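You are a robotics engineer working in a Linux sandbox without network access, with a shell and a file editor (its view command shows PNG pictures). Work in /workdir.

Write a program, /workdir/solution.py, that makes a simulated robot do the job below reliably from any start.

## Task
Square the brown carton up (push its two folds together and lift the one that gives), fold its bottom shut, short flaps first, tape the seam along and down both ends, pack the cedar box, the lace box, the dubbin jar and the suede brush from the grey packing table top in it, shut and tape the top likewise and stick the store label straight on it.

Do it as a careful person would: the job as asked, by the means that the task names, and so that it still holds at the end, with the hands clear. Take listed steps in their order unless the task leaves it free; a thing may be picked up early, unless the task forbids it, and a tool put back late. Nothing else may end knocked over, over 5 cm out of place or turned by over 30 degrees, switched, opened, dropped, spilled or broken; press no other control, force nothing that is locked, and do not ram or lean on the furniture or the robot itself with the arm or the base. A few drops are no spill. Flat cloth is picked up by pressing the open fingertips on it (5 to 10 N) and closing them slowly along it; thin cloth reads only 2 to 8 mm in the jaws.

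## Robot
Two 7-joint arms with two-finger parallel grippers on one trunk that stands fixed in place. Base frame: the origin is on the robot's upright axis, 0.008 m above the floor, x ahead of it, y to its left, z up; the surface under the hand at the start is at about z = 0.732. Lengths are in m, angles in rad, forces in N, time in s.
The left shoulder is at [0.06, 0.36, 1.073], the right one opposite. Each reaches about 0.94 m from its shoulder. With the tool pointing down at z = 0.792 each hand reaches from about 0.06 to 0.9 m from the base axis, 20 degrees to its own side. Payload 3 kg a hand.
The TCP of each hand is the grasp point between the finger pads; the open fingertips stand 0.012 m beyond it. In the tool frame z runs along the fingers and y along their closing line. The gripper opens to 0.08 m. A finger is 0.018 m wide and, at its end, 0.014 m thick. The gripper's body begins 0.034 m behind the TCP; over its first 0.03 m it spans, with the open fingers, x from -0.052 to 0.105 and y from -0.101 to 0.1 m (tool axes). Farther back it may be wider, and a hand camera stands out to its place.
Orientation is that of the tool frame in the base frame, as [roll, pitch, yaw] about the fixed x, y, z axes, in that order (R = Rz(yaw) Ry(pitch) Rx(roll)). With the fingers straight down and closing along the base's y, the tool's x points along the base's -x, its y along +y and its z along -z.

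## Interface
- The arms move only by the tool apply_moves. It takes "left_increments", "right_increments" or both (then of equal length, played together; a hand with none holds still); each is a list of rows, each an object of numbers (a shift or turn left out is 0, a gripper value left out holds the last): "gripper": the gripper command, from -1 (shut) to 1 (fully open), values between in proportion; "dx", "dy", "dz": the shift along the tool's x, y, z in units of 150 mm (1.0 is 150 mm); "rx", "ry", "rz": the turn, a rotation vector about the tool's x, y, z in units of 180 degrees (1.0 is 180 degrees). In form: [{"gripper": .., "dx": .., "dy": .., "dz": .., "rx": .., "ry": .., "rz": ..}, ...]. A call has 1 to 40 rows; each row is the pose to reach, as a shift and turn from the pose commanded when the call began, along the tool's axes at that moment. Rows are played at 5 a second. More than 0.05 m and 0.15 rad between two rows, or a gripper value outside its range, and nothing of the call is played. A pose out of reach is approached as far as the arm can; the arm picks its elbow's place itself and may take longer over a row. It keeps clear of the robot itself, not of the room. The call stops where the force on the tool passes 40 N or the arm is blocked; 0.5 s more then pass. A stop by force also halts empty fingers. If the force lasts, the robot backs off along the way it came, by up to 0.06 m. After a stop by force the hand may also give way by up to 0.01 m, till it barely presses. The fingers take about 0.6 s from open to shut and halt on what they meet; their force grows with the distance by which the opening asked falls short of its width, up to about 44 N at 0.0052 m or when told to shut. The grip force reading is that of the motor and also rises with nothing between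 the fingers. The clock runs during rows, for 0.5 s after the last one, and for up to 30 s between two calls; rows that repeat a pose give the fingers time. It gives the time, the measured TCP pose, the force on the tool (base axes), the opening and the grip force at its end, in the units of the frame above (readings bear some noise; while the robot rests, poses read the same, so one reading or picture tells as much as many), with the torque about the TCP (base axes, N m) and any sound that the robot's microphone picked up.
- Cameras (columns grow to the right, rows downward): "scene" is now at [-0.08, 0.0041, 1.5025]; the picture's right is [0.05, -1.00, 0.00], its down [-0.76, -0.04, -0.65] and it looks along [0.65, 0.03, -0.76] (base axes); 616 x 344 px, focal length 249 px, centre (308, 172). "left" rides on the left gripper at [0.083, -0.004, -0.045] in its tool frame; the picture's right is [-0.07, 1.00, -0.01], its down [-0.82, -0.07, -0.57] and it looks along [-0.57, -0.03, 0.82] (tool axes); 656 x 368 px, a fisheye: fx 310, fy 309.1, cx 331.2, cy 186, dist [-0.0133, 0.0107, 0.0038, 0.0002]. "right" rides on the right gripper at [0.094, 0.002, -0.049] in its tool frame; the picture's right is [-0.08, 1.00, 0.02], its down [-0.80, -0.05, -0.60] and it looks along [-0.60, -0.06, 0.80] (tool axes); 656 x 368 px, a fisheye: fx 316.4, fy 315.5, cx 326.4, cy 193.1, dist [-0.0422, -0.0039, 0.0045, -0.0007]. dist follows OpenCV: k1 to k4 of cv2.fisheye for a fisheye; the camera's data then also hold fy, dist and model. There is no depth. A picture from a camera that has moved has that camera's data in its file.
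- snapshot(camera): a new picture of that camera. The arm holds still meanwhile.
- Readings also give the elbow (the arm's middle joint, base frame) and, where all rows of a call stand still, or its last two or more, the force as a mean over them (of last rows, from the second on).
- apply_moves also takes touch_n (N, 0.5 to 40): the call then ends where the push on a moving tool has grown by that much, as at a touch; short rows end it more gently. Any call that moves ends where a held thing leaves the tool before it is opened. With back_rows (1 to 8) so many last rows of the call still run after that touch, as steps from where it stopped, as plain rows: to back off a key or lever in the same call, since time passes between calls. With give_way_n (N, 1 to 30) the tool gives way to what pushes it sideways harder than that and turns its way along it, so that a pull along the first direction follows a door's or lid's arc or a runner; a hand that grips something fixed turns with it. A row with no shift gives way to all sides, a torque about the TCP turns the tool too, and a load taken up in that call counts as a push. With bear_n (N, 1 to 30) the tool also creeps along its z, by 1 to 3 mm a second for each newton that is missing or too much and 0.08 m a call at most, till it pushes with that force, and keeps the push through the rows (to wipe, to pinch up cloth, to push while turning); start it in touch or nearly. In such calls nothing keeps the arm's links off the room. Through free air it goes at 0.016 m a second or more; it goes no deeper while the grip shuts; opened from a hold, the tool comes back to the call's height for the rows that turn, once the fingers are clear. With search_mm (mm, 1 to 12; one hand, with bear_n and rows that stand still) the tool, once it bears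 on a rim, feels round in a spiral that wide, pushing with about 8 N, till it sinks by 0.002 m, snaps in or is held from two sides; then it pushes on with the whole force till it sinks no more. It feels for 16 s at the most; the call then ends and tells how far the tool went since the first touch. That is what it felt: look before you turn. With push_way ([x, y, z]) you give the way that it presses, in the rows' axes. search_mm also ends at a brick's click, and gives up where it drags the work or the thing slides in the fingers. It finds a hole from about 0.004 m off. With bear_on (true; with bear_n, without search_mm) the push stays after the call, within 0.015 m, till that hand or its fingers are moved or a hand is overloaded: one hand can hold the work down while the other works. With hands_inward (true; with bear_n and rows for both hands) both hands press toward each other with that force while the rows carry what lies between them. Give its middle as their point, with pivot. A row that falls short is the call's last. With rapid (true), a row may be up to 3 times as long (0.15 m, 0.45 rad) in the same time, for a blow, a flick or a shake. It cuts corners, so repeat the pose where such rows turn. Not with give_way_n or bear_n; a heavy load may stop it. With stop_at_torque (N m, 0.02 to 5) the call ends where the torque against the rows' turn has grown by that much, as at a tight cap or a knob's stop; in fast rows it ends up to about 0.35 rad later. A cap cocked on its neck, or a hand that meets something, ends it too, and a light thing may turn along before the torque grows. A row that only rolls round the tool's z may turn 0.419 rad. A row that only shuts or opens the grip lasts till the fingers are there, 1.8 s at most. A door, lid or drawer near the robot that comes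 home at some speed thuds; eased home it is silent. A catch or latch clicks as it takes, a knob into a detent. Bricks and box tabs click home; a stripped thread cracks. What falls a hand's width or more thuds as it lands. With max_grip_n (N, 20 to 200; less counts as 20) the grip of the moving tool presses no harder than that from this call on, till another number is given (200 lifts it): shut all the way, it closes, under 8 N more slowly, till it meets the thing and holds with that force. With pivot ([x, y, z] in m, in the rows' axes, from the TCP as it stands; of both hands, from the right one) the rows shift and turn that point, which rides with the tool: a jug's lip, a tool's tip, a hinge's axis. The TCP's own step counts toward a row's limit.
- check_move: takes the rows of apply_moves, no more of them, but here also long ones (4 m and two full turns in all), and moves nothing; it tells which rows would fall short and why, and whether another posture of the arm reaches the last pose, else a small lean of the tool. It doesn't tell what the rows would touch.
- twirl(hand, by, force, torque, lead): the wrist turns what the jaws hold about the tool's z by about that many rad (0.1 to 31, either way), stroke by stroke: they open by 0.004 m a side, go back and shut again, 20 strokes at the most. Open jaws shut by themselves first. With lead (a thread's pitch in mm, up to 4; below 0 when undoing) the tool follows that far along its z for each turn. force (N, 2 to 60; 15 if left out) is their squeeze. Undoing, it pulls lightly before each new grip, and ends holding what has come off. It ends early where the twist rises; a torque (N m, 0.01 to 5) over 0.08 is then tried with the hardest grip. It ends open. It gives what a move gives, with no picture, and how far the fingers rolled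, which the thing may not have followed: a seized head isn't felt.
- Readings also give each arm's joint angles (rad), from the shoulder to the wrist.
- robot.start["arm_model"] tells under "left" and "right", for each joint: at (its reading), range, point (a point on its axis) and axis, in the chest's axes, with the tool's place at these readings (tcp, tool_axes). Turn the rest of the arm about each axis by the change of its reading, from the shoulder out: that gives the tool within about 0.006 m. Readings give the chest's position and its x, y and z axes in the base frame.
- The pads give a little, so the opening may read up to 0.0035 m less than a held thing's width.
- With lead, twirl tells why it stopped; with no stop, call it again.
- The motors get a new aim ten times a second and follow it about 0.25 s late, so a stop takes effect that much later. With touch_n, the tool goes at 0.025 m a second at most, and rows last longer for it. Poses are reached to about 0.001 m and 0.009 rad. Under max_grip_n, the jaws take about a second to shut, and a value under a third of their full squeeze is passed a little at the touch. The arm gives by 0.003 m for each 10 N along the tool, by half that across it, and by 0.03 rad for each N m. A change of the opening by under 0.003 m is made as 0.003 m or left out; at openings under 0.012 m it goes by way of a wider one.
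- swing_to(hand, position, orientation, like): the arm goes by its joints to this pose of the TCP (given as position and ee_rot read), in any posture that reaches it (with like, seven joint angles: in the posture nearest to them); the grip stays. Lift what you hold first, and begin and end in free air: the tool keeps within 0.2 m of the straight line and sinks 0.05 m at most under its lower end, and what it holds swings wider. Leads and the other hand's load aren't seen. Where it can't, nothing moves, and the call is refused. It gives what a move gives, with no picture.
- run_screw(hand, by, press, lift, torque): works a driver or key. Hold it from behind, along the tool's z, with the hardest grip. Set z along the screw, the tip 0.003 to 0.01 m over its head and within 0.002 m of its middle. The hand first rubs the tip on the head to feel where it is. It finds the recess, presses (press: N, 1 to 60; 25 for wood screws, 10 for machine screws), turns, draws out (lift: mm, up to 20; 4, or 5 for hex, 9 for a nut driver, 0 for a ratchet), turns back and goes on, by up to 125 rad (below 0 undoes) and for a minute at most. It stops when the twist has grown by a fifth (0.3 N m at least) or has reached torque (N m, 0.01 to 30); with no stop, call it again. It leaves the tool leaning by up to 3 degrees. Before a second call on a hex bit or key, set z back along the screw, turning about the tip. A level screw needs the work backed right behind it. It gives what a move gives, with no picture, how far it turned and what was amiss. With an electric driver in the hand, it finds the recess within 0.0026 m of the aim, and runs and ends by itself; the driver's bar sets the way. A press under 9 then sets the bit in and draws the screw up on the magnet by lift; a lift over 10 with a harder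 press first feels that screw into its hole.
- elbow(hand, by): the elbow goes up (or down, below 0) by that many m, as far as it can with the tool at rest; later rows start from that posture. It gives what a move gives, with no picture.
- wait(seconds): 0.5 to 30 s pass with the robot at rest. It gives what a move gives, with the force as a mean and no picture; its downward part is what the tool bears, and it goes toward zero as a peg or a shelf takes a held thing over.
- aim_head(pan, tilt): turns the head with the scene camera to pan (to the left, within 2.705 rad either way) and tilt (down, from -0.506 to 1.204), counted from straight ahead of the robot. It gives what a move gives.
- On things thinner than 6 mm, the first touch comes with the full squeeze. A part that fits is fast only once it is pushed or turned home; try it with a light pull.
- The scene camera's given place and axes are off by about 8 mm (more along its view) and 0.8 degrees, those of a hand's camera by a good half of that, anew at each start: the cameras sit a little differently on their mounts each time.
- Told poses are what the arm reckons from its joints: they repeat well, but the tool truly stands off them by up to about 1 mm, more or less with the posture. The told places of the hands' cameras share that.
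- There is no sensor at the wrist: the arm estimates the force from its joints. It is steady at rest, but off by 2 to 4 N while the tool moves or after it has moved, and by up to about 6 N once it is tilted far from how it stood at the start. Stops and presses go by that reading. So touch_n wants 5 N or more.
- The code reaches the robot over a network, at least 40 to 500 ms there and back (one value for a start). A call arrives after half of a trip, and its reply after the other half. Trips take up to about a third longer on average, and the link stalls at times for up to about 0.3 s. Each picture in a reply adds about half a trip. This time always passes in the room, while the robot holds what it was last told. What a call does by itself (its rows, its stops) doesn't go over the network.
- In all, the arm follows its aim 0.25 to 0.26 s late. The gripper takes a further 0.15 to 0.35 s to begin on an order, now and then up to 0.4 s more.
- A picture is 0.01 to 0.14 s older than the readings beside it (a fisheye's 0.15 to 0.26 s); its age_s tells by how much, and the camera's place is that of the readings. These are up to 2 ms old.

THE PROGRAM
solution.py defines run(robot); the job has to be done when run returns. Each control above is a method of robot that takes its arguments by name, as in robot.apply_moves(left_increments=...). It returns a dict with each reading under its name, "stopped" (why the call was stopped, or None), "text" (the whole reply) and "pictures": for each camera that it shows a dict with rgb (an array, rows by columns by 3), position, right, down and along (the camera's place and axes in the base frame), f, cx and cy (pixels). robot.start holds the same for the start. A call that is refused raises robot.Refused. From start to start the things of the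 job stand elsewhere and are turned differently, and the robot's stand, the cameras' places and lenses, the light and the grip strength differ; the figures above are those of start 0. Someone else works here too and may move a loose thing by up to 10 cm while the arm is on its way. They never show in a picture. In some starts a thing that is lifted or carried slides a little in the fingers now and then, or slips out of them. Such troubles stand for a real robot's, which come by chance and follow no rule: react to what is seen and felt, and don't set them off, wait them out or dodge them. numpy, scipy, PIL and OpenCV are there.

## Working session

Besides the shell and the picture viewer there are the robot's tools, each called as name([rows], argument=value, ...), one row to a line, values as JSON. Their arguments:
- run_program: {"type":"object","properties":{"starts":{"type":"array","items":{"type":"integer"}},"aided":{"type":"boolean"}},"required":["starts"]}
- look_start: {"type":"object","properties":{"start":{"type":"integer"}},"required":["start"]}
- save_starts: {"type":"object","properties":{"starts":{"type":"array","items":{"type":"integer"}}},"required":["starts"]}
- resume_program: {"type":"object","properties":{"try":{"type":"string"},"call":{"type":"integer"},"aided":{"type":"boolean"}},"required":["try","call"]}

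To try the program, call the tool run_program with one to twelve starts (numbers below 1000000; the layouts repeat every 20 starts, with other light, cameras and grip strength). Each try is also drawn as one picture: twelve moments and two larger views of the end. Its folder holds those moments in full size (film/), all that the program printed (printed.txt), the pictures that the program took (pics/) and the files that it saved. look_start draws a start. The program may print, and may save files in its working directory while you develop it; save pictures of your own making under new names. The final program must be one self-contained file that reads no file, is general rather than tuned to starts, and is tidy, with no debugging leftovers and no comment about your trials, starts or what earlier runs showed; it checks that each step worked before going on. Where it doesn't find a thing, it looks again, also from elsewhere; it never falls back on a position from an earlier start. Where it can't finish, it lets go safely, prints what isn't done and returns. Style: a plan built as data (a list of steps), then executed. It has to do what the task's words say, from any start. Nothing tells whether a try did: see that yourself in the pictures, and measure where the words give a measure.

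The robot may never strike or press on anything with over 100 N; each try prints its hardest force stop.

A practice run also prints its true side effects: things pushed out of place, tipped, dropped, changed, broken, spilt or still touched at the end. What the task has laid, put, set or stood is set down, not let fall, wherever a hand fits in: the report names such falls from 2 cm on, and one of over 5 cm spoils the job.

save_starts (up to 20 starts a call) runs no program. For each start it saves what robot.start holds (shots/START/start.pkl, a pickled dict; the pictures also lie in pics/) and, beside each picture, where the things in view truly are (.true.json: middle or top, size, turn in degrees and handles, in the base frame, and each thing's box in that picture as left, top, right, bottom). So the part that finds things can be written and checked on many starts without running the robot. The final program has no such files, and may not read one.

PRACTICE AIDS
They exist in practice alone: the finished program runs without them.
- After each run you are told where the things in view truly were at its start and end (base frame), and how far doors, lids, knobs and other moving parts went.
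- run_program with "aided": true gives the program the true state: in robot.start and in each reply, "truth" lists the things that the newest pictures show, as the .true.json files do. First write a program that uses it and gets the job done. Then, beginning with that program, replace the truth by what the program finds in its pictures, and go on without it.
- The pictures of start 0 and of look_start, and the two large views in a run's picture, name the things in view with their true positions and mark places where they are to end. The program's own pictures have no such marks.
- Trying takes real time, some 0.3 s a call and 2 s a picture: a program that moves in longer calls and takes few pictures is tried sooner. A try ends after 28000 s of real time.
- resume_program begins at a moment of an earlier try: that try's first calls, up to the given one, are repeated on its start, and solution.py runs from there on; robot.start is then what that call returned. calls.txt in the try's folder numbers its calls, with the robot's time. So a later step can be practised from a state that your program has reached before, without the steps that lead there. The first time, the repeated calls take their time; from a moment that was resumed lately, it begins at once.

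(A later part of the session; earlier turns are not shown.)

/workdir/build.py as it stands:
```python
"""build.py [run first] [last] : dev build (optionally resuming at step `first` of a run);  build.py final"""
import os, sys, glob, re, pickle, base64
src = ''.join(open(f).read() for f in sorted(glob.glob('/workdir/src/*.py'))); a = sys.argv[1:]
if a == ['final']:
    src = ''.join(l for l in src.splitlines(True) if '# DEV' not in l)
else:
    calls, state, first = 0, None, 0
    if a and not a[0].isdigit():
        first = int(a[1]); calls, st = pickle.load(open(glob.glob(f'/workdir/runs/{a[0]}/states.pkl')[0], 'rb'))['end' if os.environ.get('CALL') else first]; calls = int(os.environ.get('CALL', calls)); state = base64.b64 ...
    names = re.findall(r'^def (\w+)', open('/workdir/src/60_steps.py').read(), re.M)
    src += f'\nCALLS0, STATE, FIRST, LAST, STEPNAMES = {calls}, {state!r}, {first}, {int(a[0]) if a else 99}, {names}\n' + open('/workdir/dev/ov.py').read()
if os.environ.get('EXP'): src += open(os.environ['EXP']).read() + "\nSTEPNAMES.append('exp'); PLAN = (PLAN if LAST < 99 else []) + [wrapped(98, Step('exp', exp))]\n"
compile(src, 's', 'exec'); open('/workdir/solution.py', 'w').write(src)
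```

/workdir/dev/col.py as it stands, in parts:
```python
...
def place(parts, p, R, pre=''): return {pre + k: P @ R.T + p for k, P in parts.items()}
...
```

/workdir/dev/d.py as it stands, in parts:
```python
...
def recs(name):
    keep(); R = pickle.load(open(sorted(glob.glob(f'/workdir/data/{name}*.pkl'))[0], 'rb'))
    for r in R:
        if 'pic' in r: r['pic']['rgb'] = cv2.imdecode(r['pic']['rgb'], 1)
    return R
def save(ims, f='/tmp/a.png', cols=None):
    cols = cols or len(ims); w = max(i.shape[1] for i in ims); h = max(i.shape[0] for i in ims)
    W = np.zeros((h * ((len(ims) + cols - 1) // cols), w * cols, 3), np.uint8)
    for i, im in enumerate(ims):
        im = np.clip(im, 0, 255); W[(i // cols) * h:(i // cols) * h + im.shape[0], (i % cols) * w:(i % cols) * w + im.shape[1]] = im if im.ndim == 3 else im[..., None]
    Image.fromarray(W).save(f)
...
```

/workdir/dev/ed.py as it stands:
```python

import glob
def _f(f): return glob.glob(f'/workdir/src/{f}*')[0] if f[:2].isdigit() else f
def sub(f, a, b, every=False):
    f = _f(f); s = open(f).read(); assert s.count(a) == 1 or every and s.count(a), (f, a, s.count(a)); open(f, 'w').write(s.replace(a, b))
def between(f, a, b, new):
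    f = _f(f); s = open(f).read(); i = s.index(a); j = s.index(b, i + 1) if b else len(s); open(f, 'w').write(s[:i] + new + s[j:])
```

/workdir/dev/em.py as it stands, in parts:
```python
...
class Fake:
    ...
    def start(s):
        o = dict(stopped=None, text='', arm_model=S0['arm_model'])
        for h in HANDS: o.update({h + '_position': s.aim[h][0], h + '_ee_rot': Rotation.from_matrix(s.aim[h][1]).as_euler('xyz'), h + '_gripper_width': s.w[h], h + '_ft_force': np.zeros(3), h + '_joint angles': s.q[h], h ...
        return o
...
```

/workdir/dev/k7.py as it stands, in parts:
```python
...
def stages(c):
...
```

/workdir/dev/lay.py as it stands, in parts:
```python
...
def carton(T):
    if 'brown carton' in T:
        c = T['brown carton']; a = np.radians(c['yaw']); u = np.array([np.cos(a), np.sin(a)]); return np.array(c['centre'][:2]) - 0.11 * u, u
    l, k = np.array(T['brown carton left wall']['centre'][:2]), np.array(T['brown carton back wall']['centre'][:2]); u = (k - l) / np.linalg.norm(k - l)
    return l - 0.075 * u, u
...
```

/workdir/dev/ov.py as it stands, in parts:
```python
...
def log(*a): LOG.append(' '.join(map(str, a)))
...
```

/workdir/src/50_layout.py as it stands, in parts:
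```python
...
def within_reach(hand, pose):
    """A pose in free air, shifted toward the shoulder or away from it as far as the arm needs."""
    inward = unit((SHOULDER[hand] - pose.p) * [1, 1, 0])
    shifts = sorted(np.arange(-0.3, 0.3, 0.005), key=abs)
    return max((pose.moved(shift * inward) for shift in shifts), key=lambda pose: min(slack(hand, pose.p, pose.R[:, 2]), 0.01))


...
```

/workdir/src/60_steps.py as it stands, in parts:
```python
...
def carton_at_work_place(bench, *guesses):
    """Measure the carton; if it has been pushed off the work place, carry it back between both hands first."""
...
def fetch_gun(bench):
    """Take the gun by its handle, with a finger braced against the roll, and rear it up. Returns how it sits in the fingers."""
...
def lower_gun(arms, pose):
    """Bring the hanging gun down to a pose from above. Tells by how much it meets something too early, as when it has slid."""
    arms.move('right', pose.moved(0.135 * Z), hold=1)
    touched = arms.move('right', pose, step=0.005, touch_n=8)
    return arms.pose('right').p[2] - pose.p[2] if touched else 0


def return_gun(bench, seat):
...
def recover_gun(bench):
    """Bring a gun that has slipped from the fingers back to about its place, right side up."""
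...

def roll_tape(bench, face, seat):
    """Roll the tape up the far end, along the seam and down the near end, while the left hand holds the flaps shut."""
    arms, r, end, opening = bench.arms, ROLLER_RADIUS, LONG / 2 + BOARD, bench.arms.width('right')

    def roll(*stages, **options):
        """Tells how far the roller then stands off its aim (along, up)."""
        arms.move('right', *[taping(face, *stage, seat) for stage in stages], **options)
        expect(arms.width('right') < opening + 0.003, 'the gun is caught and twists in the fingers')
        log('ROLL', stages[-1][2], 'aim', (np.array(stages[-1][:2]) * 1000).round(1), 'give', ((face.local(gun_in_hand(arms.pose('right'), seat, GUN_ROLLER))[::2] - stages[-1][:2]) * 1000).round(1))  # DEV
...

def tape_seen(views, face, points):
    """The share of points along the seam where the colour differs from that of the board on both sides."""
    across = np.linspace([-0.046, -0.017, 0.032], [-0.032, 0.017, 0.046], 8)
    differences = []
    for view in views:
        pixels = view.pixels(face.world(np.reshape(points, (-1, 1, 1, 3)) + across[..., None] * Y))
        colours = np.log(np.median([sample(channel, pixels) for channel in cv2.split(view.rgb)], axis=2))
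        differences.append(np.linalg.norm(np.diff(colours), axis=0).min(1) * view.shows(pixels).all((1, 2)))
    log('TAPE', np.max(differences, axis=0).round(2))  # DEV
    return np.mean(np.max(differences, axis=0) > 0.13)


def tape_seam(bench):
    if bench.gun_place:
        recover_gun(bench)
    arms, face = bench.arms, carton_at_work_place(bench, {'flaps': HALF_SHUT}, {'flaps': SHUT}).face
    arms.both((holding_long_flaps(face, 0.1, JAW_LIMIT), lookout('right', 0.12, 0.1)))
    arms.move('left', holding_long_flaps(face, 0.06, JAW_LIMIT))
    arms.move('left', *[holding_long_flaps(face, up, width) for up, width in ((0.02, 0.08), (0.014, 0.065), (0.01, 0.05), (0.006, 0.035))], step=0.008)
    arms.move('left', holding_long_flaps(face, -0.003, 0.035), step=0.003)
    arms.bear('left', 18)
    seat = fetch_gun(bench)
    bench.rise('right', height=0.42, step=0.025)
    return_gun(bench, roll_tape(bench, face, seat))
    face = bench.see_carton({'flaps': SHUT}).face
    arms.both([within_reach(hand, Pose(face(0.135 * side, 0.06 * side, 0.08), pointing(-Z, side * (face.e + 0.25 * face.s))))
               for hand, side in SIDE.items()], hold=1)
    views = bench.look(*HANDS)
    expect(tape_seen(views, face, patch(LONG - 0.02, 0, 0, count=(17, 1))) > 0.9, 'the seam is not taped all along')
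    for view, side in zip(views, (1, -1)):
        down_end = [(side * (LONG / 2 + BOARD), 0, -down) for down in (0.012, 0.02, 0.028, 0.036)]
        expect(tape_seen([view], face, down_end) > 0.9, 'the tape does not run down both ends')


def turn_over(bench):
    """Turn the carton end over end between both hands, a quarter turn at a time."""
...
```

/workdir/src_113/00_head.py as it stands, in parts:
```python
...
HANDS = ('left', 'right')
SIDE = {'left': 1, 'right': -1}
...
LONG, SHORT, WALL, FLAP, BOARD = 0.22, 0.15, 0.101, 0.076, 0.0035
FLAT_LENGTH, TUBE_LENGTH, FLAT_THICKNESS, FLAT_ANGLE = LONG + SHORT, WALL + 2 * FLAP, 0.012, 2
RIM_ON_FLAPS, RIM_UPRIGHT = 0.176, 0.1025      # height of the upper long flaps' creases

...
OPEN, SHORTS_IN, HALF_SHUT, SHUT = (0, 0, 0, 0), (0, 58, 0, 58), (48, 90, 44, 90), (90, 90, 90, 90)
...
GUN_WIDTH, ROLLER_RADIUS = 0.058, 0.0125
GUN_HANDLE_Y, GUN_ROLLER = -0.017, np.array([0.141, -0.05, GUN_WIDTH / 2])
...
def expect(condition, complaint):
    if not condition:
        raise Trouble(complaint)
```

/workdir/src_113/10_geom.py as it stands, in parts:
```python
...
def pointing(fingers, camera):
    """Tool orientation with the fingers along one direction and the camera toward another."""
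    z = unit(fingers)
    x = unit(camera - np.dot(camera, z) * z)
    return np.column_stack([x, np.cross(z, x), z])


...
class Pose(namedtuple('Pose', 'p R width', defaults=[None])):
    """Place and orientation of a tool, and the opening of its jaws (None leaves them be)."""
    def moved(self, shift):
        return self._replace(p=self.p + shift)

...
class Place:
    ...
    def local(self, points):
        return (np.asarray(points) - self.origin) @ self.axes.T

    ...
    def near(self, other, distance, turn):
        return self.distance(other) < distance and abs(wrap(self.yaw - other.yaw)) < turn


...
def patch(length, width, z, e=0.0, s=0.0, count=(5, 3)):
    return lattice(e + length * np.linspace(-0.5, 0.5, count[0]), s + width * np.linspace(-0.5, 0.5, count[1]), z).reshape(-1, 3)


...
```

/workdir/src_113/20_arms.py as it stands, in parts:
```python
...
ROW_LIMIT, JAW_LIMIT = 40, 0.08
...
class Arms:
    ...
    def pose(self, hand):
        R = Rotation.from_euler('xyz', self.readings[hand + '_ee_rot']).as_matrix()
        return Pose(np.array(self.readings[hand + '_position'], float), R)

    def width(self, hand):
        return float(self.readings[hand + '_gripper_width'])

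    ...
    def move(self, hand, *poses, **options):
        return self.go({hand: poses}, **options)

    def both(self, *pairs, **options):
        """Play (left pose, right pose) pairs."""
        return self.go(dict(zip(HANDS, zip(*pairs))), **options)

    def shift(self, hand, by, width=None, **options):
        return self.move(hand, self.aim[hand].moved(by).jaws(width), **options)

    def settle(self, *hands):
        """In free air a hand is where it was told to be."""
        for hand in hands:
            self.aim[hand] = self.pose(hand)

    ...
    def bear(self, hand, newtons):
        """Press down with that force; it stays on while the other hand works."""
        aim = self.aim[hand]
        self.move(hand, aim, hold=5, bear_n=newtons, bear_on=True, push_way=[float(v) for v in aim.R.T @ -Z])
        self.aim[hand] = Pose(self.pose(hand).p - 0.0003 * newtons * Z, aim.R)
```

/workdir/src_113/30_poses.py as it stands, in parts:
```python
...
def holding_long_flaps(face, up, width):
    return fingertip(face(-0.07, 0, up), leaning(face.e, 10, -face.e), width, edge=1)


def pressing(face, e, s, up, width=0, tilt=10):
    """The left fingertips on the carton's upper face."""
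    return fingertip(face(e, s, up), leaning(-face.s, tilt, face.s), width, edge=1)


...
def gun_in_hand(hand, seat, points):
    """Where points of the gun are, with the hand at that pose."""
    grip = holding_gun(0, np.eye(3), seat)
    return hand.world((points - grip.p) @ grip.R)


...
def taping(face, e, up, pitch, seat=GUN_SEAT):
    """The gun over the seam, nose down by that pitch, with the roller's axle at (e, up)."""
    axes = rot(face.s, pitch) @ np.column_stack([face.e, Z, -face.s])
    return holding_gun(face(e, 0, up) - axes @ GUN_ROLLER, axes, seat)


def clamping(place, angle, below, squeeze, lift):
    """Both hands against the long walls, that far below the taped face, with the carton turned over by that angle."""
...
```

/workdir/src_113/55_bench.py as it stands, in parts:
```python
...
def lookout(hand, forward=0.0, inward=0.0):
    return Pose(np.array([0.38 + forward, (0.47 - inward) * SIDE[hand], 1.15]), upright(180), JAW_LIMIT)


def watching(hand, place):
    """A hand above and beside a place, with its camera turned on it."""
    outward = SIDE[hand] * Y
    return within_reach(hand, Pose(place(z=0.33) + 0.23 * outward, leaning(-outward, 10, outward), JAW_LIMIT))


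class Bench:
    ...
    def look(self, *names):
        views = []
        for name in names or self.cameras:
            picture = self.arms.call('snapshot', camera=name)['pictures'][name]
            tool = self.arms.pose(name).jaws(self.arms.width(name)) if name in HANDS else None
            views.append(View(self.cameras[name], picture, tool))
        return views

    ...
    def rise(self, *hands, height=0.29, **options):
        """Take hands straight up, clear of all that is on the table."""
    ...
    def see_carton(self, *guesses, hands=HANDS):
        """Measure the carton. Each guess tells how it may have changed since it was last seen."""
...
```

View /tmp/a.png

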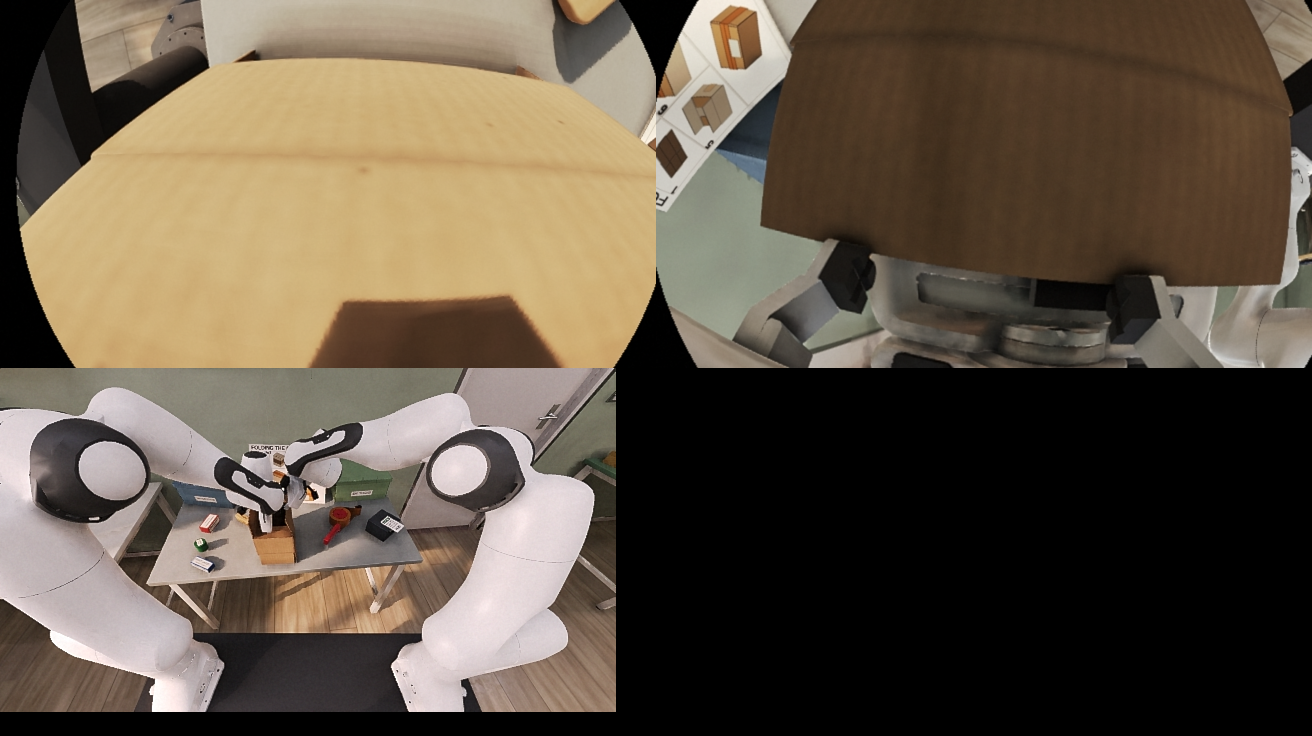

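```bash
cd /workdir && sed -n '/^def on_flap/,/^$/p;/^def on_long_flap/,/^$/p;/^def holding_short_flaps/,/^$/p;/^def reaching_in/,/^$/p' src/30_poses.py
```

```text
def on_flap(crease, inward, angle, radius, off):
    """A point off the outer face of a flap that is folded inward by that angle."""
    return crease + radius * (sin(angle) * inward + cos(angle) * Z) + off * (sin(angle) * Z - cos(angle) * inward)

def holding_short_flaps(rim, up):
    return Pose(rim(0, 0.04, up + 0.002), pointing(-Z, rim.s), JAW_LIMIT)

def on_long_flap(rim, hand, angle, up=0.0, by_edge=False):
    """A hand on the long flap on its side. The right one ends nearly upright, to hold the carton.

def reaching_in(place, roll, tilt, e, s, up, width=None):
    """The left hand in the open carton, with its palm lengthwise between the short walls."""
    R = rot(place.s, -roll) @ rot(place.e, tilt) @ pointing(-Z, place.s)
    return Pose(place(e + 0.074 * (R[:, 2] @ place.e), s, up), R, width)
```

```bash
cd /workdir && sed -n '/^def on_long_flap/,/^def /p' src/30_poses.py; cat > /tmp/t.py <<'E'
exec(open('/workdir/dev/d.py').read())
ims=[]
for run in ('114_start1185','114_start1128'):
    R=recs(run)
    for t in (11,12,13,14): ims.append(cv2.resize([r for r in R if r['tag']==t][-1]['pic']['rgb'],None,fx=.5,fy=.5,interpolation=cv2.INTER_AREA))
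save(ims,cols=4)
E
python3 /tmp/t.py
```

```text
def on_long_flap(rim, hand, angle, up=0.0, by_edge=False):
    """A hand on the long flap on its side. The right one ends nearly upright, to hold the carton.

    An empty carton would slide from a plain push, so there the sloping fingertips press on the flap's edge.
    """
    inward = -SIDE[hand] * rim.s
    last_tilt = {'left': 38, 'right': 17}[hand]
    tilt = np.interp(angle, [-25, 0, 57, 90] if by_edge else [-20, 20, 57, 90], [33 * by_edge, 33, 33, last_tilt])
    R = leaning(inward, tilt, -inward)
    off = BOARD + 0.018 * sin(max(0, angle + tilt - 90))
    if by_edge:
        radius, off = np.interp(angle, [0, 12, 35, 55, 90], [0.083, 0.079, 0.077, 0.072, 0.06]), off * ramp(angle, 0, 40)
    else:
        radius = np.interp(angle, [-25, -10, 50, 90], [FLAP, 0.066, 0.066, 0.055])
    point = on_flap(rim(0.03, SIDE[hand] * SHORT / 2, up), inward, angle, radius, off)
    return fingertip(point + R[:, 2] * TIP * ramp(angle, -10, -25), R, JAW_LIMIT, edge=-1)


def holding_long_flaps(face, up, width):
```

View /tmp/a.png

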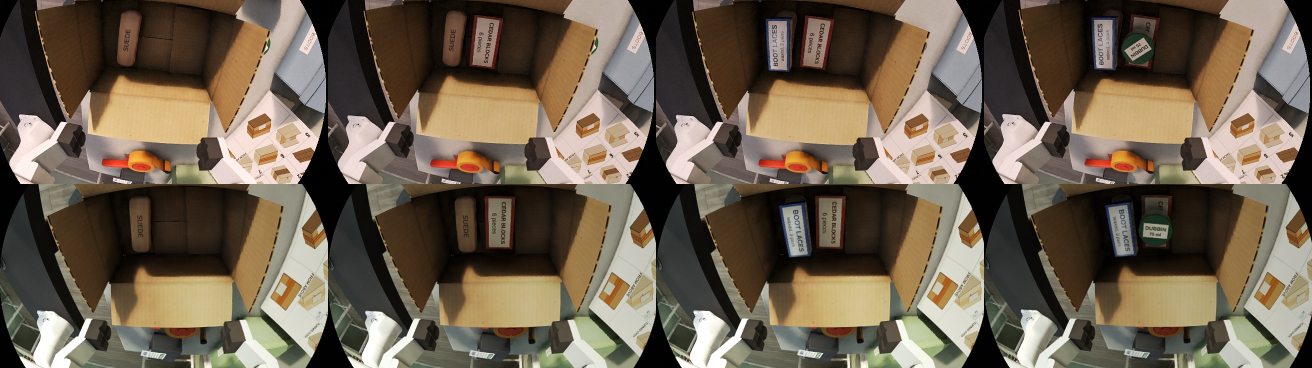

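```bash
cd /workdir && cp -r src src_114 && python3 build.py final && wc solution.py && grep -n "DEV\|log(\|TRUE\|\.info" solution.py | head; awk 'length>130' solution.py | wc -l; awk 'length>120' solution.py | wc -l; python3 -m pyflakes solution.py 2>&1 | head -5; cat > dev/lint.py <<'E'
import ast,re,collections
s=open('/workdir/solution.py').read(); t=ast.parse(s)
words=collections.Counter(re.findall(r'\w+',s))
for n in ast.walk(t):
    if isinstance(n,(ast.FunctionDef,ast.ClassDef)):
        if words[n.name]<2 and not n.name.startswith('__'): print('unused',n.name)
    if isinstance(n,ast.FunctionDef):
        used={x.id for x in ast.walk(n) if isinstance(x,ast.Name) and isinstance(x.ctx,ast.Load)}
        for x in ast.walk(n):
            if isinstance(x,ast.Name) and isinstance(x.ctx,ast.Store) and x.id not in used and x.id!='_': print('unused local',n.name,x.id)
        for a in n.args.args:
            if a.arg not in used and a.arg!='self': print('unused arg',n.name,a.arg)
        if n.end_lineno-n.lineno>40: print('long',n.name,n.end_lineno-n.lineno)
for n in t.body:
    if isinstance(n,ast.Assign):
        for x in ast.walk(n.targets[0]):
            if isinstance(x,ast.Name) and words[x.id]<2: print('unused const',x.id)
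    if isinstance(n,(ast.Import,ast.ImportFrom)):
        for a in n.names:
            if words[a.asname or a.name]<2: print('unused import',a.name)
L=s.split('\n')
for i,l in enumerate(L):
    if re.match(r'(def|class|@|# ----)',l) and not L[i-1].startswith('@'):
        k=0
        while not L[i-1-k]: k+=1
        if k!=2 and not L[i-1-k].startswith('# ----'): print('spacing',i+1,k,l[:40])
    if l!=l.rstrip(): print('trailing',i+1)
print('tail',repr(s[-5:]), '\n\n\n\n' in s)
E
python3 dev/lint.py
```

```text
  2098  12879 106460 solution.py
629:    'edge': lambda u, w, light: ramp(sum(ndimage.gaussian_gradient_magnitude(x, 2) for x in (u, w, np.log(light))), 0.008, 0.04),
1828:        colours = np.log(np.median([sample(channel, pixels) for channel in cv2.split(view.rgb)], axis=2))
28
75
python3.13: No module named pyflakes
long fit_outline 45
long roll_tape 51
tail "d.')\n" False
```

```bash
cd /workdir && sed -n '/^def stand_on_top/,/^def fold_long_flaps/p;/^def turn_over/,/^def stow/p' src/60_steps.py; sed -n '/^class Pose/,/^def lattice/p' src/10_geom.py
```

```text
def stand_on_top(bench):
    """Stand the open carton up by one of its bottom flaps."""
    arms, stand = bench.arms, bench.work.shifted(turn=CROSSWISE)
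    standing = {'stance': 'on flaps', 'angle': 69, 'place': stand}
    carton = bench.see_carton({}, standing)
    if carton.stance == 'lying':
        tube, height = carton.place, SHORT * sin(carton.angle) + BOARD
        pinch = upending(tube, height, 0, 0, width=0.04)
        arms.move('left', lookout('left', 0.1, -0.15))
        arms.move('right', Pose(pinch.p + 0.09 * Z - 0.05 * tube.s, rot(-tube.e, 35) @ pinch.R, 0.04), pinch.moved(-0.042 * tube.s))
        arms.move('right', pinch, step=0.012)
        arms.pinch_flap('right')
        arms.move('right', *[upending(tube.toward(stand, angle / 90), height, angle, 0.012 + 0.055 * ramp(angle, 0, 40))
                             for angle in range(0, 91, 10)], upending(stand, height, 90, 0.012), step=0.015)
        arms.move('right', upending(stand, height, 90, 0), step=0.003, hold=1)
        arms.release('right', 0.04)
        arms.move('right', upending(stand, height, 90, 0.02, 0.04), upending(stand.shifted(s=-0.01), height, 90, 0.04, 0.04))
        expect(bench.see_carton(standing, {}).stance == 'on flaps', 'the carton does not stand')


def crease_bottom_short_flaps(bench):
    arms, rim = bench.arms, bench.see_carton().rim
    arms.both(on_bottom_short_flaps(rim, 0, 0.04, 0.08), on_bottom_short_flaps(rim, 0, 0.015))
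    arms.both(*[on_bottom_short_flaps(rim, angle) for angle in (*range(0, 120, 15), 119, 119, *range(105, 29, -15))], step=0.01)
    arms.both(on_bottom_short_flaps(rim, 0, 0.02), on_bottom_short_flaps(rim, 0, 0.04, 0.08))
    carton = bench.see_carton({'angle': 87, 'flaps': SHORTS_IN}, {'angle': 75, 'flaps': SHORTS_IN})
    expect(carton.angle > 81, 'the short flaps do not hold the carton square')


def turn_lengthwise(bench):
    """Carry the standing carton to the work place by a long flap."""
    arms, start = bench.arms, bench.see_carton({}, {'place': bench.work}).place

    def pinch(place, up, width):
        return Pose(place(0, -(SHORT + BOARD) / 2, RIM_ON_FLAPS + FLAP - 0.02 + up), pointing(-Z, place.e), width)

    arms.move('right', pinch(start, 0.08, 0.04), pinch(start, 0.04, 0.04))
    arms.move('right', pinch(start, 0, 0.04), step=0.012)
    arms.pinch_flap('right')
    arms.move('right', *[pinch(start.toward(bench.work, share), 0.015, 0) for share in np.linspace(0, 1, 8)], step=0.015, turn=0.1)
    arms.move('right', pinch(bench.work, 0, 0), step=0.003, hold=1)
    arms.release('right', 0.03)
    arms.shift('right', 0.07 * Z)
    expect(bench.see_carton({'place': bench.work, 'flaps': SHORTS_IN}).place.near(bench.work, 0.025, 8), 'the carton is not at the work place')


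def carton_at_work_place(bench, *guesses):
    """Measure the carton; if it has been pushed off the work place, carry it back between both hands first."""
    arms, carton = bench.arms, bench.see_carton(*guesses)
    if carton.place.near(bench.work, 0.028, 10) or min(carton.flaps) < -20:
        return carton
    hold = (180, 0.088) if carton.stance == 'upright' else (0, 0.025)
    arms.both(clamping(carton.place, *hold, -0.06, 0.15), clamping(carton.place, *hold, -0.015, 0), step=0.03)
    arms.both(*[clamping(carton.place, *hold, 0.0045, lift) for lift in (0, 0.006)],
              *[clamping(bench.work, *hold, *stage) for stage in ((0.0045, 0.006), (0.0045, 0), (-0.015, 0))], step=0.003, turn=0.03)
    arms.both(clamping(bench.work, *hold, -0.025, 0.02), clamping(bench.work, *hold, -0.06, 0.15))
    return bench.see_carton({'place': bench.work})


def crease_top_short_flaps(bench):
    creased = {'flaps': SPREAD_SHORTS_IN}
    arms, rim = bench.arms, bench.see_carton({}, creased).rim
    arms.both(on_top_short_flaps(rim, 0, 0.02, 0.1), on_top_short_flaps(rim, 0, 0.018))
    arms.both(*[on_top_short_flaps(rim, angle) for angle in (0, 10, 20, *range(30, 120, 15), 119, 119, 90, 65, 45)], step=0.01)
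    arms.both(on_top_short_flaps(rim, 45, up=0.1))
    expect(min(bench.see_carton(creased, {}).flaps[1::2]) > 45, 'a short flap springs back too far')


def fold_long_flaps(bench):
def turn_over(bench):
    """Turn the carton end over end between both hands, a quarter turn at a time."""
    arms, squeeze = bench.arms, 0.0055
    carton = bench.see_carton({}, {'stance': 'on end', 'flaps': SHUT})
    quarters = [(0, 0.025, (0, 0.003), 'on end', SHUT), (90, 0.088, (0.002, 0), 'upright', OPEN)]
    quarters = quarters[('on flaps', 'on end', 'upright').index(carton.stance):]
    for start, below, _, _, _ in quarters[:1]:
        arms.both(clamping(carton.place, start, below, -0.04, 0.12))
    for start, below, lifts, stance, flaps in quarters:
        place = bench.carton.place
        arms.both(clamping(place, start, below, -0.015, lifts[0]), step=0.03)
        arms.both(clamping(place, start, below, squeeze, lifts[0]), step=0.003, hold=1)
        path = [clamping(place.toward(bench.work, turn / 90), start + turn, below, squeeze, 0.015) for turn in range(0, 91, 10)]
        arms.both(*path, step=0.02, turn=0.1, hold=1)
        arms.both(clamping(bench.work, start + 90, below, squeeze, lifts[1]), step=0.003, hold=2)
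        expect((arms.force('left') - arms.force('right')) @ bench.work.s / 2 > 3, 'the carton slipped from between the hands')
        arms.both(clamping(bench.work, start + 90, below, -0.015, lifts[1]), step=0.005)
        bench.carton = Carton(bench.work, stance, 90, flaps)
        if stance == 'upright':
            arms.both(clamping(bench.work, 180, below, -0.025, 0.02), clamping(bench.work, 180, below, -0.08, 0.18))
    expect(bench.see_carton({}, {'stance': 'on end', 'flaps': SHUT}).stance == 'upright', 'the carton is not upright')


def spread_long_flaps(bench):
    arms, rim = bench.arms, bench.see_carton({}, {'flaps': SPREAD}).rim
    arms.both(spreading(rim, 0, 0.16), spreading(rim, 0, 0.1))
    arms.both(*[spreading(rim, angle) for angle in (*range(0, 106, 15), *range(105, 29, -15))], step=0.012)
    bench.rise(*HANDS)
    expect(max(bench.see_carton({'flaps': SPREAD}, {}).flaps[::2]) < -40, 'a long flap does not stay out of the way')


def stow(bench, name):
class Pose(namedtuple('Pose', 'p R width', defaults=[None])):
    """Place and orientation of a tool, and the opening of its jaws (None leaves them be)."""

    def moved(self, shift):
        return self._replace(p=self.p + shift)

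    def world(self, points):
        return self.p + np.asarray(points) @ self.R.T

    def jaws(self, width):
        return self._replace(width=width)


class Place:
    """A level frame on the table: e runs along a thing, s to the left of that."""

    def __init__(self, origin, yaw):
        self.origin, self.yaw = np.array(origin, float), float(yaw)
        self.e = np.array([cos(yaw), sin(yaw), 0.0])
        self.s = np.array([-sin(yaw), cos(yaw), 0.0])
        self.axes = np.array([self.e, self.s, Z])
        self.values = np.array([*self.origin, self.yaw])

    def __call__(self, e=0.0, s=0.0, z=0.0):
        return self.origin + e * self.e + s * self.s + z * Z

    def world(self, points):
        return self.origin + np.asarray(points) @ self.axes

    def put(self, solids):
        return [self.world(solid) for solid in solids]

    def local(self, points):
        return (np.asarray(points) - self.origin) @ self.axes.T

    def shifted(self, e=0.0, s=0.0, z=0.0, turn=0.0):
        return Place(self(e, s, z), self.yaw + turn)

    def toward(self, other, share, turn_share=None):
        turn = wrap(other.yaw - self.yaw) * (share if turn_share is None else turn_share)
        return Place(self.origin + share * (other.origin - self.origin), self.yaw + turn)

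    def distance(self, other):
        return float(np.linalg.norm((self.origin - other.origin)[:2]))

    def near(self, other, distance, turn):
        return self.distance(other) < distance and abs(wrap(self.yaw - other.yaw)) < turn


ORIGIN = Place((0, 0, 0), 0)


def lattice(e, s, z=0.0):
```

```bash
cd /workdir && python3 - <<'E'
exec(open('dev/ed.py').read())
between('60',"def roll_tape(","def tape_seen(",'''class Roller:
    """The roller of the gun in the right hand, at the carton's face. A stage is its axle's (e, up) and the gun's pitch."""

    def __init__(self, arms, face, seat):
        self.arms, self.face, self.seat, self.opening = arms, face, seat, arms.width('right')

    def roll(self, *stages, **options):
        """Tells how far the roller then stands off its aim (e, up)."""
        arms, face, seat = self.arms, self.face, self.seat
        arms.move('right', *[taping(face, *stage, seat) for stage in stages], **options)
        expect(arms.width('right') < self.opening + 0.003, 'the gun is caught and twists in the fingers')
        log('ROLL', stages[-1][2], 'aim', (np.array(stages[-1][:2]) * 1000).round(1), 'give', ((face.local(gun_in_hand(arms.pose('right'), seat, GUN_ROLLER))[::2] - stages[-1][:2]) * 1000).round(1))  # DEV
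        return face.local(gun_in_hand(arms.pose('right'), seat, GUN_ROLLER))[::2] - stages[-1][:2]

    def press(self, touch, way, pitch, newtons, give):
        """Press on where it is to touch, judging the force by the arm's give (m per N). Tells how deep it is aimed."""
        def lag(depth):
            return -self.roll((*np.add(touch, np.multiply(way, depth)), pitch), step=0.004, hold=1) @ way

        free, depth = lag(-0.01), 0.001
        push = (lag(depth) - free) / give
        for _ in range(3):
            depth += (newtons - push) * give + 0.001 * (push < 2)
            push = (lag(depth) - free) / give
            grip_gives = self.arms.width('right') > self.opening + 0.0006
            if push > 0.8 * newtons or grip_gives:
                break
        return depth


def tape_up_far_end(arms, roller):
    face, r = roller.face, ROLLER_RADIUS
    over_seam = taping(face, END - 0.01, r + 0.008, 88, roller.seat)
    arms.move('right', over_seam.moved(0.135 * Z - 0.17 * face.s))
    expect(lower_gun(arms, over_seam) < 0.002, 'the gun has slid in the fingers')
    roller.roll((END + r + 0.02, r + 0.012, 88), (END + r + 0.014, -0.055, 88), step=0.02)
    depth = roller.press((END + r, -0.055), (-1, 0), 88, newtons=8.5, give=0.0011)
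    roller.roll((END + r - depth, -0.003, 88), (END + r - 0.003, 0.008, 88), (END + 0.005, r + 0.012, 88), step=0.007)


def tape_along_seam(arms, roller):
    """The left hand lets go of the flaps once the tape holds them."""
    r = ROLLER_RADIUS
    depth = roller.press((END - 0.009, r), (0, -1), 88, newtons=13, give=0.0003)
    expect(roller.roll((END - 0.009, r - depth, 88))[0] < 0.004, 'the roller slides off the far edge')
    roller.roll((0.02, r - depth, 88), step=0.01, hold=1)
    arms.shift('left', 0.03 * Z, step=0.01)
    arms.shift('left', 0.2 * roller.face.s + 0.05 * Z)
    arms.settle('left')
    roller.roll((-0.045, r - depth, 80), (0.002 - END, r - depth, 72), (-END - 0.01, r + 0.004 - depth, 70), step=0.01)
    roller.seat = (roller.seat[0] + depth - 0.004, roller.seat[1])
    roller.roll(*[(-END - r - 0.008, r, pitch) for pitch in range(70, 17, -13)], step=0.02)


def tape_down_near_end(arms, roller):
    """The left hand holds the carton down meanwhile."""
    face, r = roller.face, ROLLER_RADIUS
    arms.move('left', *[pressing(face, 0.05, s, up, 0.06) for s, up in ((0.2, 0.07), (0, 0.07), (0, 0.025))])
    arms.move('left', pressing(face, 0.05, 0, 0, 0.06), step=0.005)
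    arms.bear('left', 18)
    roller.roll((-END - r - 0.012, -0.006, 18), step=0.008)
    depth = roller.press((-END - r, -0.006), (1, 0), 18, newtons=8.5, give=0.0005)
    roller.roll((depth + 0.001 - END - r, -0.05, 18), step=0.007, hold=1)
    roller.roll(*[(-END - r - 0.012, up, pitch) for up, pitch in ((-0.05, 18), (-0.01, 25), (0.04, 40))], step=0.015)
    arms.shift('left', 0.04 * Z, step=0.015)
    arms.settle('left')


''')
between('60',"def tape_seam(","def turn_over(",'''def check_tape(bench):
    face = bench.see_carton({'flaps': SHUT}).face
    over_ends = {hand: Pose(face(0.135 * side, 0.06 * side, 0.08), pointing(-Z, side * (face.e + 0.25 * face.s)))
                 for hand, side in SIDE.items()}
    bench.arms.both([within_reach(hand, pose) for hand, pose in over_ends.items()], hold=1)
    views = bench.look(*HANDS)
    expect(tape_seen(views, face, patch(LONG - 0.02, 0, 0, count=(17, 1))) > 0.9, 'the seam is not taped all along')
    for view, side in zip(views, (1, -1)):
        down_end = [(side * END, 0, -down) for down in (0.012, 0.02, 0.028, 0.036)]
        expect(tape_seen([view], face, down_end) > 0.9, 'the tape does not run down both ends')


def hold_flaps_shut(arms, face):
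    arms.both((holding_long_flaps(face, 0.1, JAW_LIMIT), lookout('right', 0.12, 0.1)))
    arms.move('left', holding_long_flaps(face, 0.06, JAW_LIMIT))
    closing = ((0.02, 0.08), (0.014, 0.065), (0.01, 0.05), (0.006, 0.035))
    arms.move('left', *[holding_long_flaps(face, up, width) for up, width in closing], step=0.008)
    arms.move('left', holding_long_flaps(face, -0.003, 0.035), step=0.003)
    arms.bear('left', 18)


def tape_seam(bench):
    if bench.gun_place:
        recover_gun(bench)
    arms, face = bench.arms, carton_at_work_place(bench, {'flaps': HALF_SHUT}, {'flaps': SHUT}).face
    hold_flaps_shut(arms, face)
    seat = fetch_gun(bench)
    bench.rise('right', height=0.42, step=0.025)
    roller = Roller(arms, face, seat)
    for stretch in (tape_up_far_end, tape_along_seam, tape_down_near_end):
        stretch(arms, roller)
    arms.move('left', watching('left', bench.carton.place))
    roller.roll((-0.08, 0.06, 60), (0.05, 0.07, 80))
    return_gun(bench, roller.seat)
    check_tape(bench)


''')
sub('00',"RIM_ON_FLAPS, RIM_UPRIGHT =","END = LONG / 2 + BOARD                         # from the middle to the outside of a short wall\nRIM_ON_FLAPS, RIM_UPRIGHT =")
sub('60',"""    for start, below, _, _, _ in quarters[:1]:
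        arms.both(clamping(carton.place, start, below, -0.04, 0.12))
""","""    if quarters:
        arms.both(clamping(carton.place, *quarters[0][:2], -0.04, 0.12))
""")
sub('60',"""    expect(bench.see_carton({'place': bench.work, 'flaps': SHORTS_IN}).place.near(bench.work, 0.025, 8), 'the carton is not at the work place')
""","""    place = bench.see_carton({'place': bench.work, 'flaps': SHORTS_IN}).place
    expect(place.near(bench.work, 0.025, 8), 'the carton is not at the work place')
""")
E
cat > dev/wrap.py <<'E'
"""wrap lines over 120 columns at the shallowest bracket depth"""
import ast,glob,io,tokenize
for f in sorted(glob.glob('/workdir/src/*.py')):
    s0=s=open(f).read(); skip=set()
    while True:
        L=s.split('\n'); n=next((i for i,l in enumerate(L) if len(l)>120 and '# DEV' not in l and l not in skip),None)
        if n is None: break
        stack=[]; cands=[]; prev=None; targets=[]
        for t in tokenize.generate_tokens(io.StringIO(s).readline):
            if t.start[0]>n+1: break
            if t.start[0]==n+1 and stack and prev.start[0]==n+1 and t.type not in (tokenize.NL,tokenize.COMMENT) and not targets:
                pr=0 if t.string=='for' else 1 if t.string in('if',) else 2 if prev.string==',' and t.string not in ')]}' else 3 if t.string in('or','and') else 4 if t.string in ('+','&') else None
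                if pr is not None and prev.end[1]<=120 and stack[-1]+len(L[n])-t.start[1]<=120: cands.append((len(stack),pr,abs(t.start[1]-85),t.start[1],stack[-1]))
            if t.string in('for','lambda'): targets.append(1)
            if t.string in('in',':') and targets: targets.pop()
            if t.type==tokenize.OP and t.string in '([{': stack.append(t.end[1])
            if t.type==tokenize.OP and t.string in ')]}': stack.pop()
            prev=t
        cands=[c for c in cands if c[0]>=len(stack)]
        if not cands or min(cands)[0]>len(stack)+2: skip.add(L[n]); print(f[13:15],n+1,L[n]); continue
        *_,col,ind=min(cands); L[n]=L[n][:col].rstrip()+'\n'+' '*ind+L[n][col:]; s='\n'.join(L)
    assert ast.dump(ast.parse(s))==ast.dump(ast.parse(s0)); open(f,'w').write(s)
E
rm -rf /tmp/pre; cp -r src /tmp/pre; python3 dev/wrap.py; diff -r /tmp/pre src | grep '^>' | cut -c3- | awk '{ if (match($0,/^ +/) && RLENGTH>44) print p "\n" $0; p=$0 }'
```

```text
30 143     """The right hand on the end of the fallen gun's handle, with its camera toward the nose (side 1) or away from it."""
45 169     """Where the views show that thing within reach (e, s) of a place, with that share of its outline at least, or None."""
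50 9     """How much an arm has to spare, folding or stretching, with its TCP at the points and its fingers along the directions."""
50 193     return solids_of(things, [*FIXTURES, *order[order.index(name) + 1:]]) + work.put([block(LONG + 0.03, SHORT + 0.15, RIM_UPRIGHT + FLAP)])
50 208     """The nearest spot out of the way from which a thing can be packed, with the turn and lean of a grip to get it there."""
55 112         """Bring a hand down toward the pose hold(place) at a thing, and find the thing anew from each of the heights."""
60 160     """Push the folds together, lift the one that gives, and bend the creases past square so that the carton stays open."""
60 289     """Take the gun by its handle, with a finger braced against the roll, and rear it up. Returns how it sits in the fingers."""
60 313     """Bring the hanging gun down to a pose from above. Tells by how much it meets something too early, as when it has slid."""
60 343     """Feel whether the fallen gun stands on edge, and if so tip it toward where there is room. Tells whether it stood."""
60 356     """Lift the fallen gun by the end of its handle till it swings to hang, and lay it at home: as it lay (way 1) or turned over."""
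60 384     solids = bench.solids_round('tape gun') + bench.things['label'].put([block(LABEL_LENGTH, LABEL_WIDTH, FEEDER_HEIGHT)])
60 413     """The roller of the gun in the right hand, at the carton's face. A stage is its axle's (e, up) and the gun's pitch."""
60 627                 key=lambda pinch: min(0.008, *(ease('right', peeling(label, *pinch, out, 0, 0.02), solids) for out in (0, 0.034))))
    return not in_the_way(things, name, room) and easiest_grip(name, things[name],
                                                               round_open_carton(things, name, work))[1] > 0.007
            return in_reach & (on_table(table, points) > 0) & (clearance(points[..., None, :] + 0.004 * Z,
                                                                         others) > 0.005)
```

```bash
cd /workdir && ls && wc -l src/* && python3 dev/wrap.py 2>&1 | cut -c1-200 | head -50
```

```text
build.py
data
dev
pics
runs
shots
solution.py
src
src_075
src_083
src_087
src_088
src_100
src_113
src_114
start0
    68 src/00_head.py
   182 src/10_geom.py
   176 src/20_arms.py
   204 src/30_poses.py
   201 src/40_camera.py
   195 src/45_shapes.py
   245 src/50_layout.py
   141 src/55_bench.py
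   711 src/60_steps.py
    70 src/70_plan.py
  2193 total
30 143     """The right hand on the end of the fallen gun's handle, with its camera toward the nose (side 1) or away from it."""
45 169     """Where the views show that thing within reach (e, s) of a place, with that share of its outline at least, or None."""
50 9     """How much an arm has to spare, folding or stretching, with its TCP at the points and its fingers along the directions."""
50 193     return solids_of(things, [*FIXTURES, *order[order.index(name) + 1:]]) + work.put([block(LONG + 0.03, SHORT + 0.15, RIM_UPRIGHT + FLAP)])
50 208     """The nearest spot out of the way from which a thing can be packed, with the turn and lean of a grip to get it there."""
55 112         """Bring a hand down toward the pose hold(place) at a thing, and find the thing anew from each of the heights."""
60 160     """Push the folds together, lift the one that gives, and bend the creases past square so that the carton stays open."""
60 289     """Take the gun by its handle, with a finger braced against the roll, and rear it up. Returns how it sits in the fingers."""
60 313     """Bring the hanging gun down to a pose from above. Tells by how much it meets something too early, as when it has slid."""
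60 343     """Feel whether the fallen gun stands on edge, and if so tip it toward where there is room. Tells whether it stood."""
60 356     """Lift the fallen gun by the end of its handle till it swings to hang, and lay it at home: as it lay (way 1) or turned over."""
60 384     solids = bench.solids_round('tape gun') + bench.things['label'].put([block(LABEL_LENGTH, LABEL_WIDTH, FEEDER_HEIGHT)])
60 413     """The roller of the gun in the right hand, at the carton's face. A stage is its axle's (e, up) and the gun's pitch."""
60 627                 key=lambda pinch: min(0.008, *(ease('right', peeling(label, *pinch, out, 0, 0.02), solids) for out in (0, 0.034))))
```

```bash
cd /workdir && cat dev/wrap.py | head -80; cat dev/ed.py; cat build.py
```

```text
"""wrap lines over 120 columns at the shallowest bracket depth"""
import ast,glob,io,tokenize
for f in sorted(glob.glob('/workdir/src/*.py')):
    s0=s=open(f).read(); skip=set()
    while True:
        L=s.split('\n'); n=next((i for i,l in enumerate(L) if len(l)>120 and '# DEV' not in l and l not in skip),None)
        if n is None: break
        stack=[]; cands=[]; prev=None; targets=[]
        for t in tokenize.generate_tokens(io.StringIO(s).readline):
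            if t.start[0]>n+1: break
            if t.start[0]==n+1 and stack and prev.start[0]==n+1 and t.type not in (tokenize.NL,tokenize.COMMENT) and not targets:
                pr=0 if t.string=='for' else 1 if t.string in('if',) else 2 if prev.string==',' and t.string not in ')]}' else 3 if t.string in('or','and') else 4 if t.string in ('+','&') else None
                if pr is not None and prev.end[1]<=120 and stack[-1]+len(L[n])-t.start[1]<=120: cands.append((len(stack),pr,abs(t.start[1]-85),t.start[1],stack[-1]))
            if t.string in('for','lambda'): targets.append(1)
            if t.string in('in',':') and targets: targets.pop()
            if t.type==tokenize.OP and t.string in '([{': stack.append(t.end[1])
            if t.type==tokenize.OP and t.string in ')]}': stack.pop()
            prev=t
        cands=[c for c in cands if c[0]>=len(stack)]
        if not cands or min(cands)[0]>len(stack)+2: skip.add(L[n]); print(f[13:15],n+1,L[n]); continue
        *_,col,ind=min(cands); L[n]=L[n][:col].rstrip()+'\n'+' '*ind+L[n][col:]; s='\n'.join(L)
    assert ast.dump(ast.parse(s))==ast.dump(ast.parse(s0)); open(f,'w').write(s)

import glob
def _f(f): return glob.glob(f'/workdir/src/{f}*')[0] if f[:2].isdigit() else f
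def sub(f, a, b, every=False):
    f = _f(f); s = open(f).read(); assert s.count(a) == 1 or every and s.count(a), (f, a, s.count(a)); open(f, 'w').write(s.replace(a, b))
def between(f, a, b, new):
    f = _f(f); s = open(f).read(); i = s.index(a); j = s.index(b, i + 1) if b else len(s); open(f, 'w').write(s[:i] + new + s[j:])
"""build.py [run first] [last] : dev build (optionally resuming at step `first` of a run);  build.py final"""
import os, sys, glob, re, pickle, base64
src = ''.join(open(f).read() for f in sorted(glob.glob('/workdir/src/*.py'))); a = sys.argv[1:]
if a == ['final']:
    src = ''.join(l for l in src.splitlines(True) if '# DEV' not in l)
else:
    calls, state, first = 0, None, 0
    if a and not a[0].isdigit():
        first = int(a[1]); calls, st = pickle.load(open(glob.glob(f'/workdir/runs/{a[0]}/states.pkl')[0], 'rb'))['end' if os.environ.get('CALL') else first]; calls = int(os.environ.get('CALL', calls)); state = base64.b64encode(pickle.dumps(st)).decode(); print('resume', a[0], 'call', calls); a = a[2:]
    names = re.findall(r'^def (\w+)', open('/workdir/src/60_steps.py').read(), re.M)
    src += f'\nCALLS0, STATE, FIRST, LAST, STEPNAMES = {calls}, {state!r}, {first}, {int(a[0]) if a else 99}, {names}\n' + open('/workdir/dev/ov.py').read()
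if os.environ.get('EXP'): src += open(os.environ['EXP']).read() + "\nSTEPNAMES.append('exp'); PLAN = (PLAN if LAST < 99 else []) + [wrapped(98, Step('exp', exp))]\n"
compile(src, 's', 'exec'); open('/workdir/solution.py', 'w').write(src)
```

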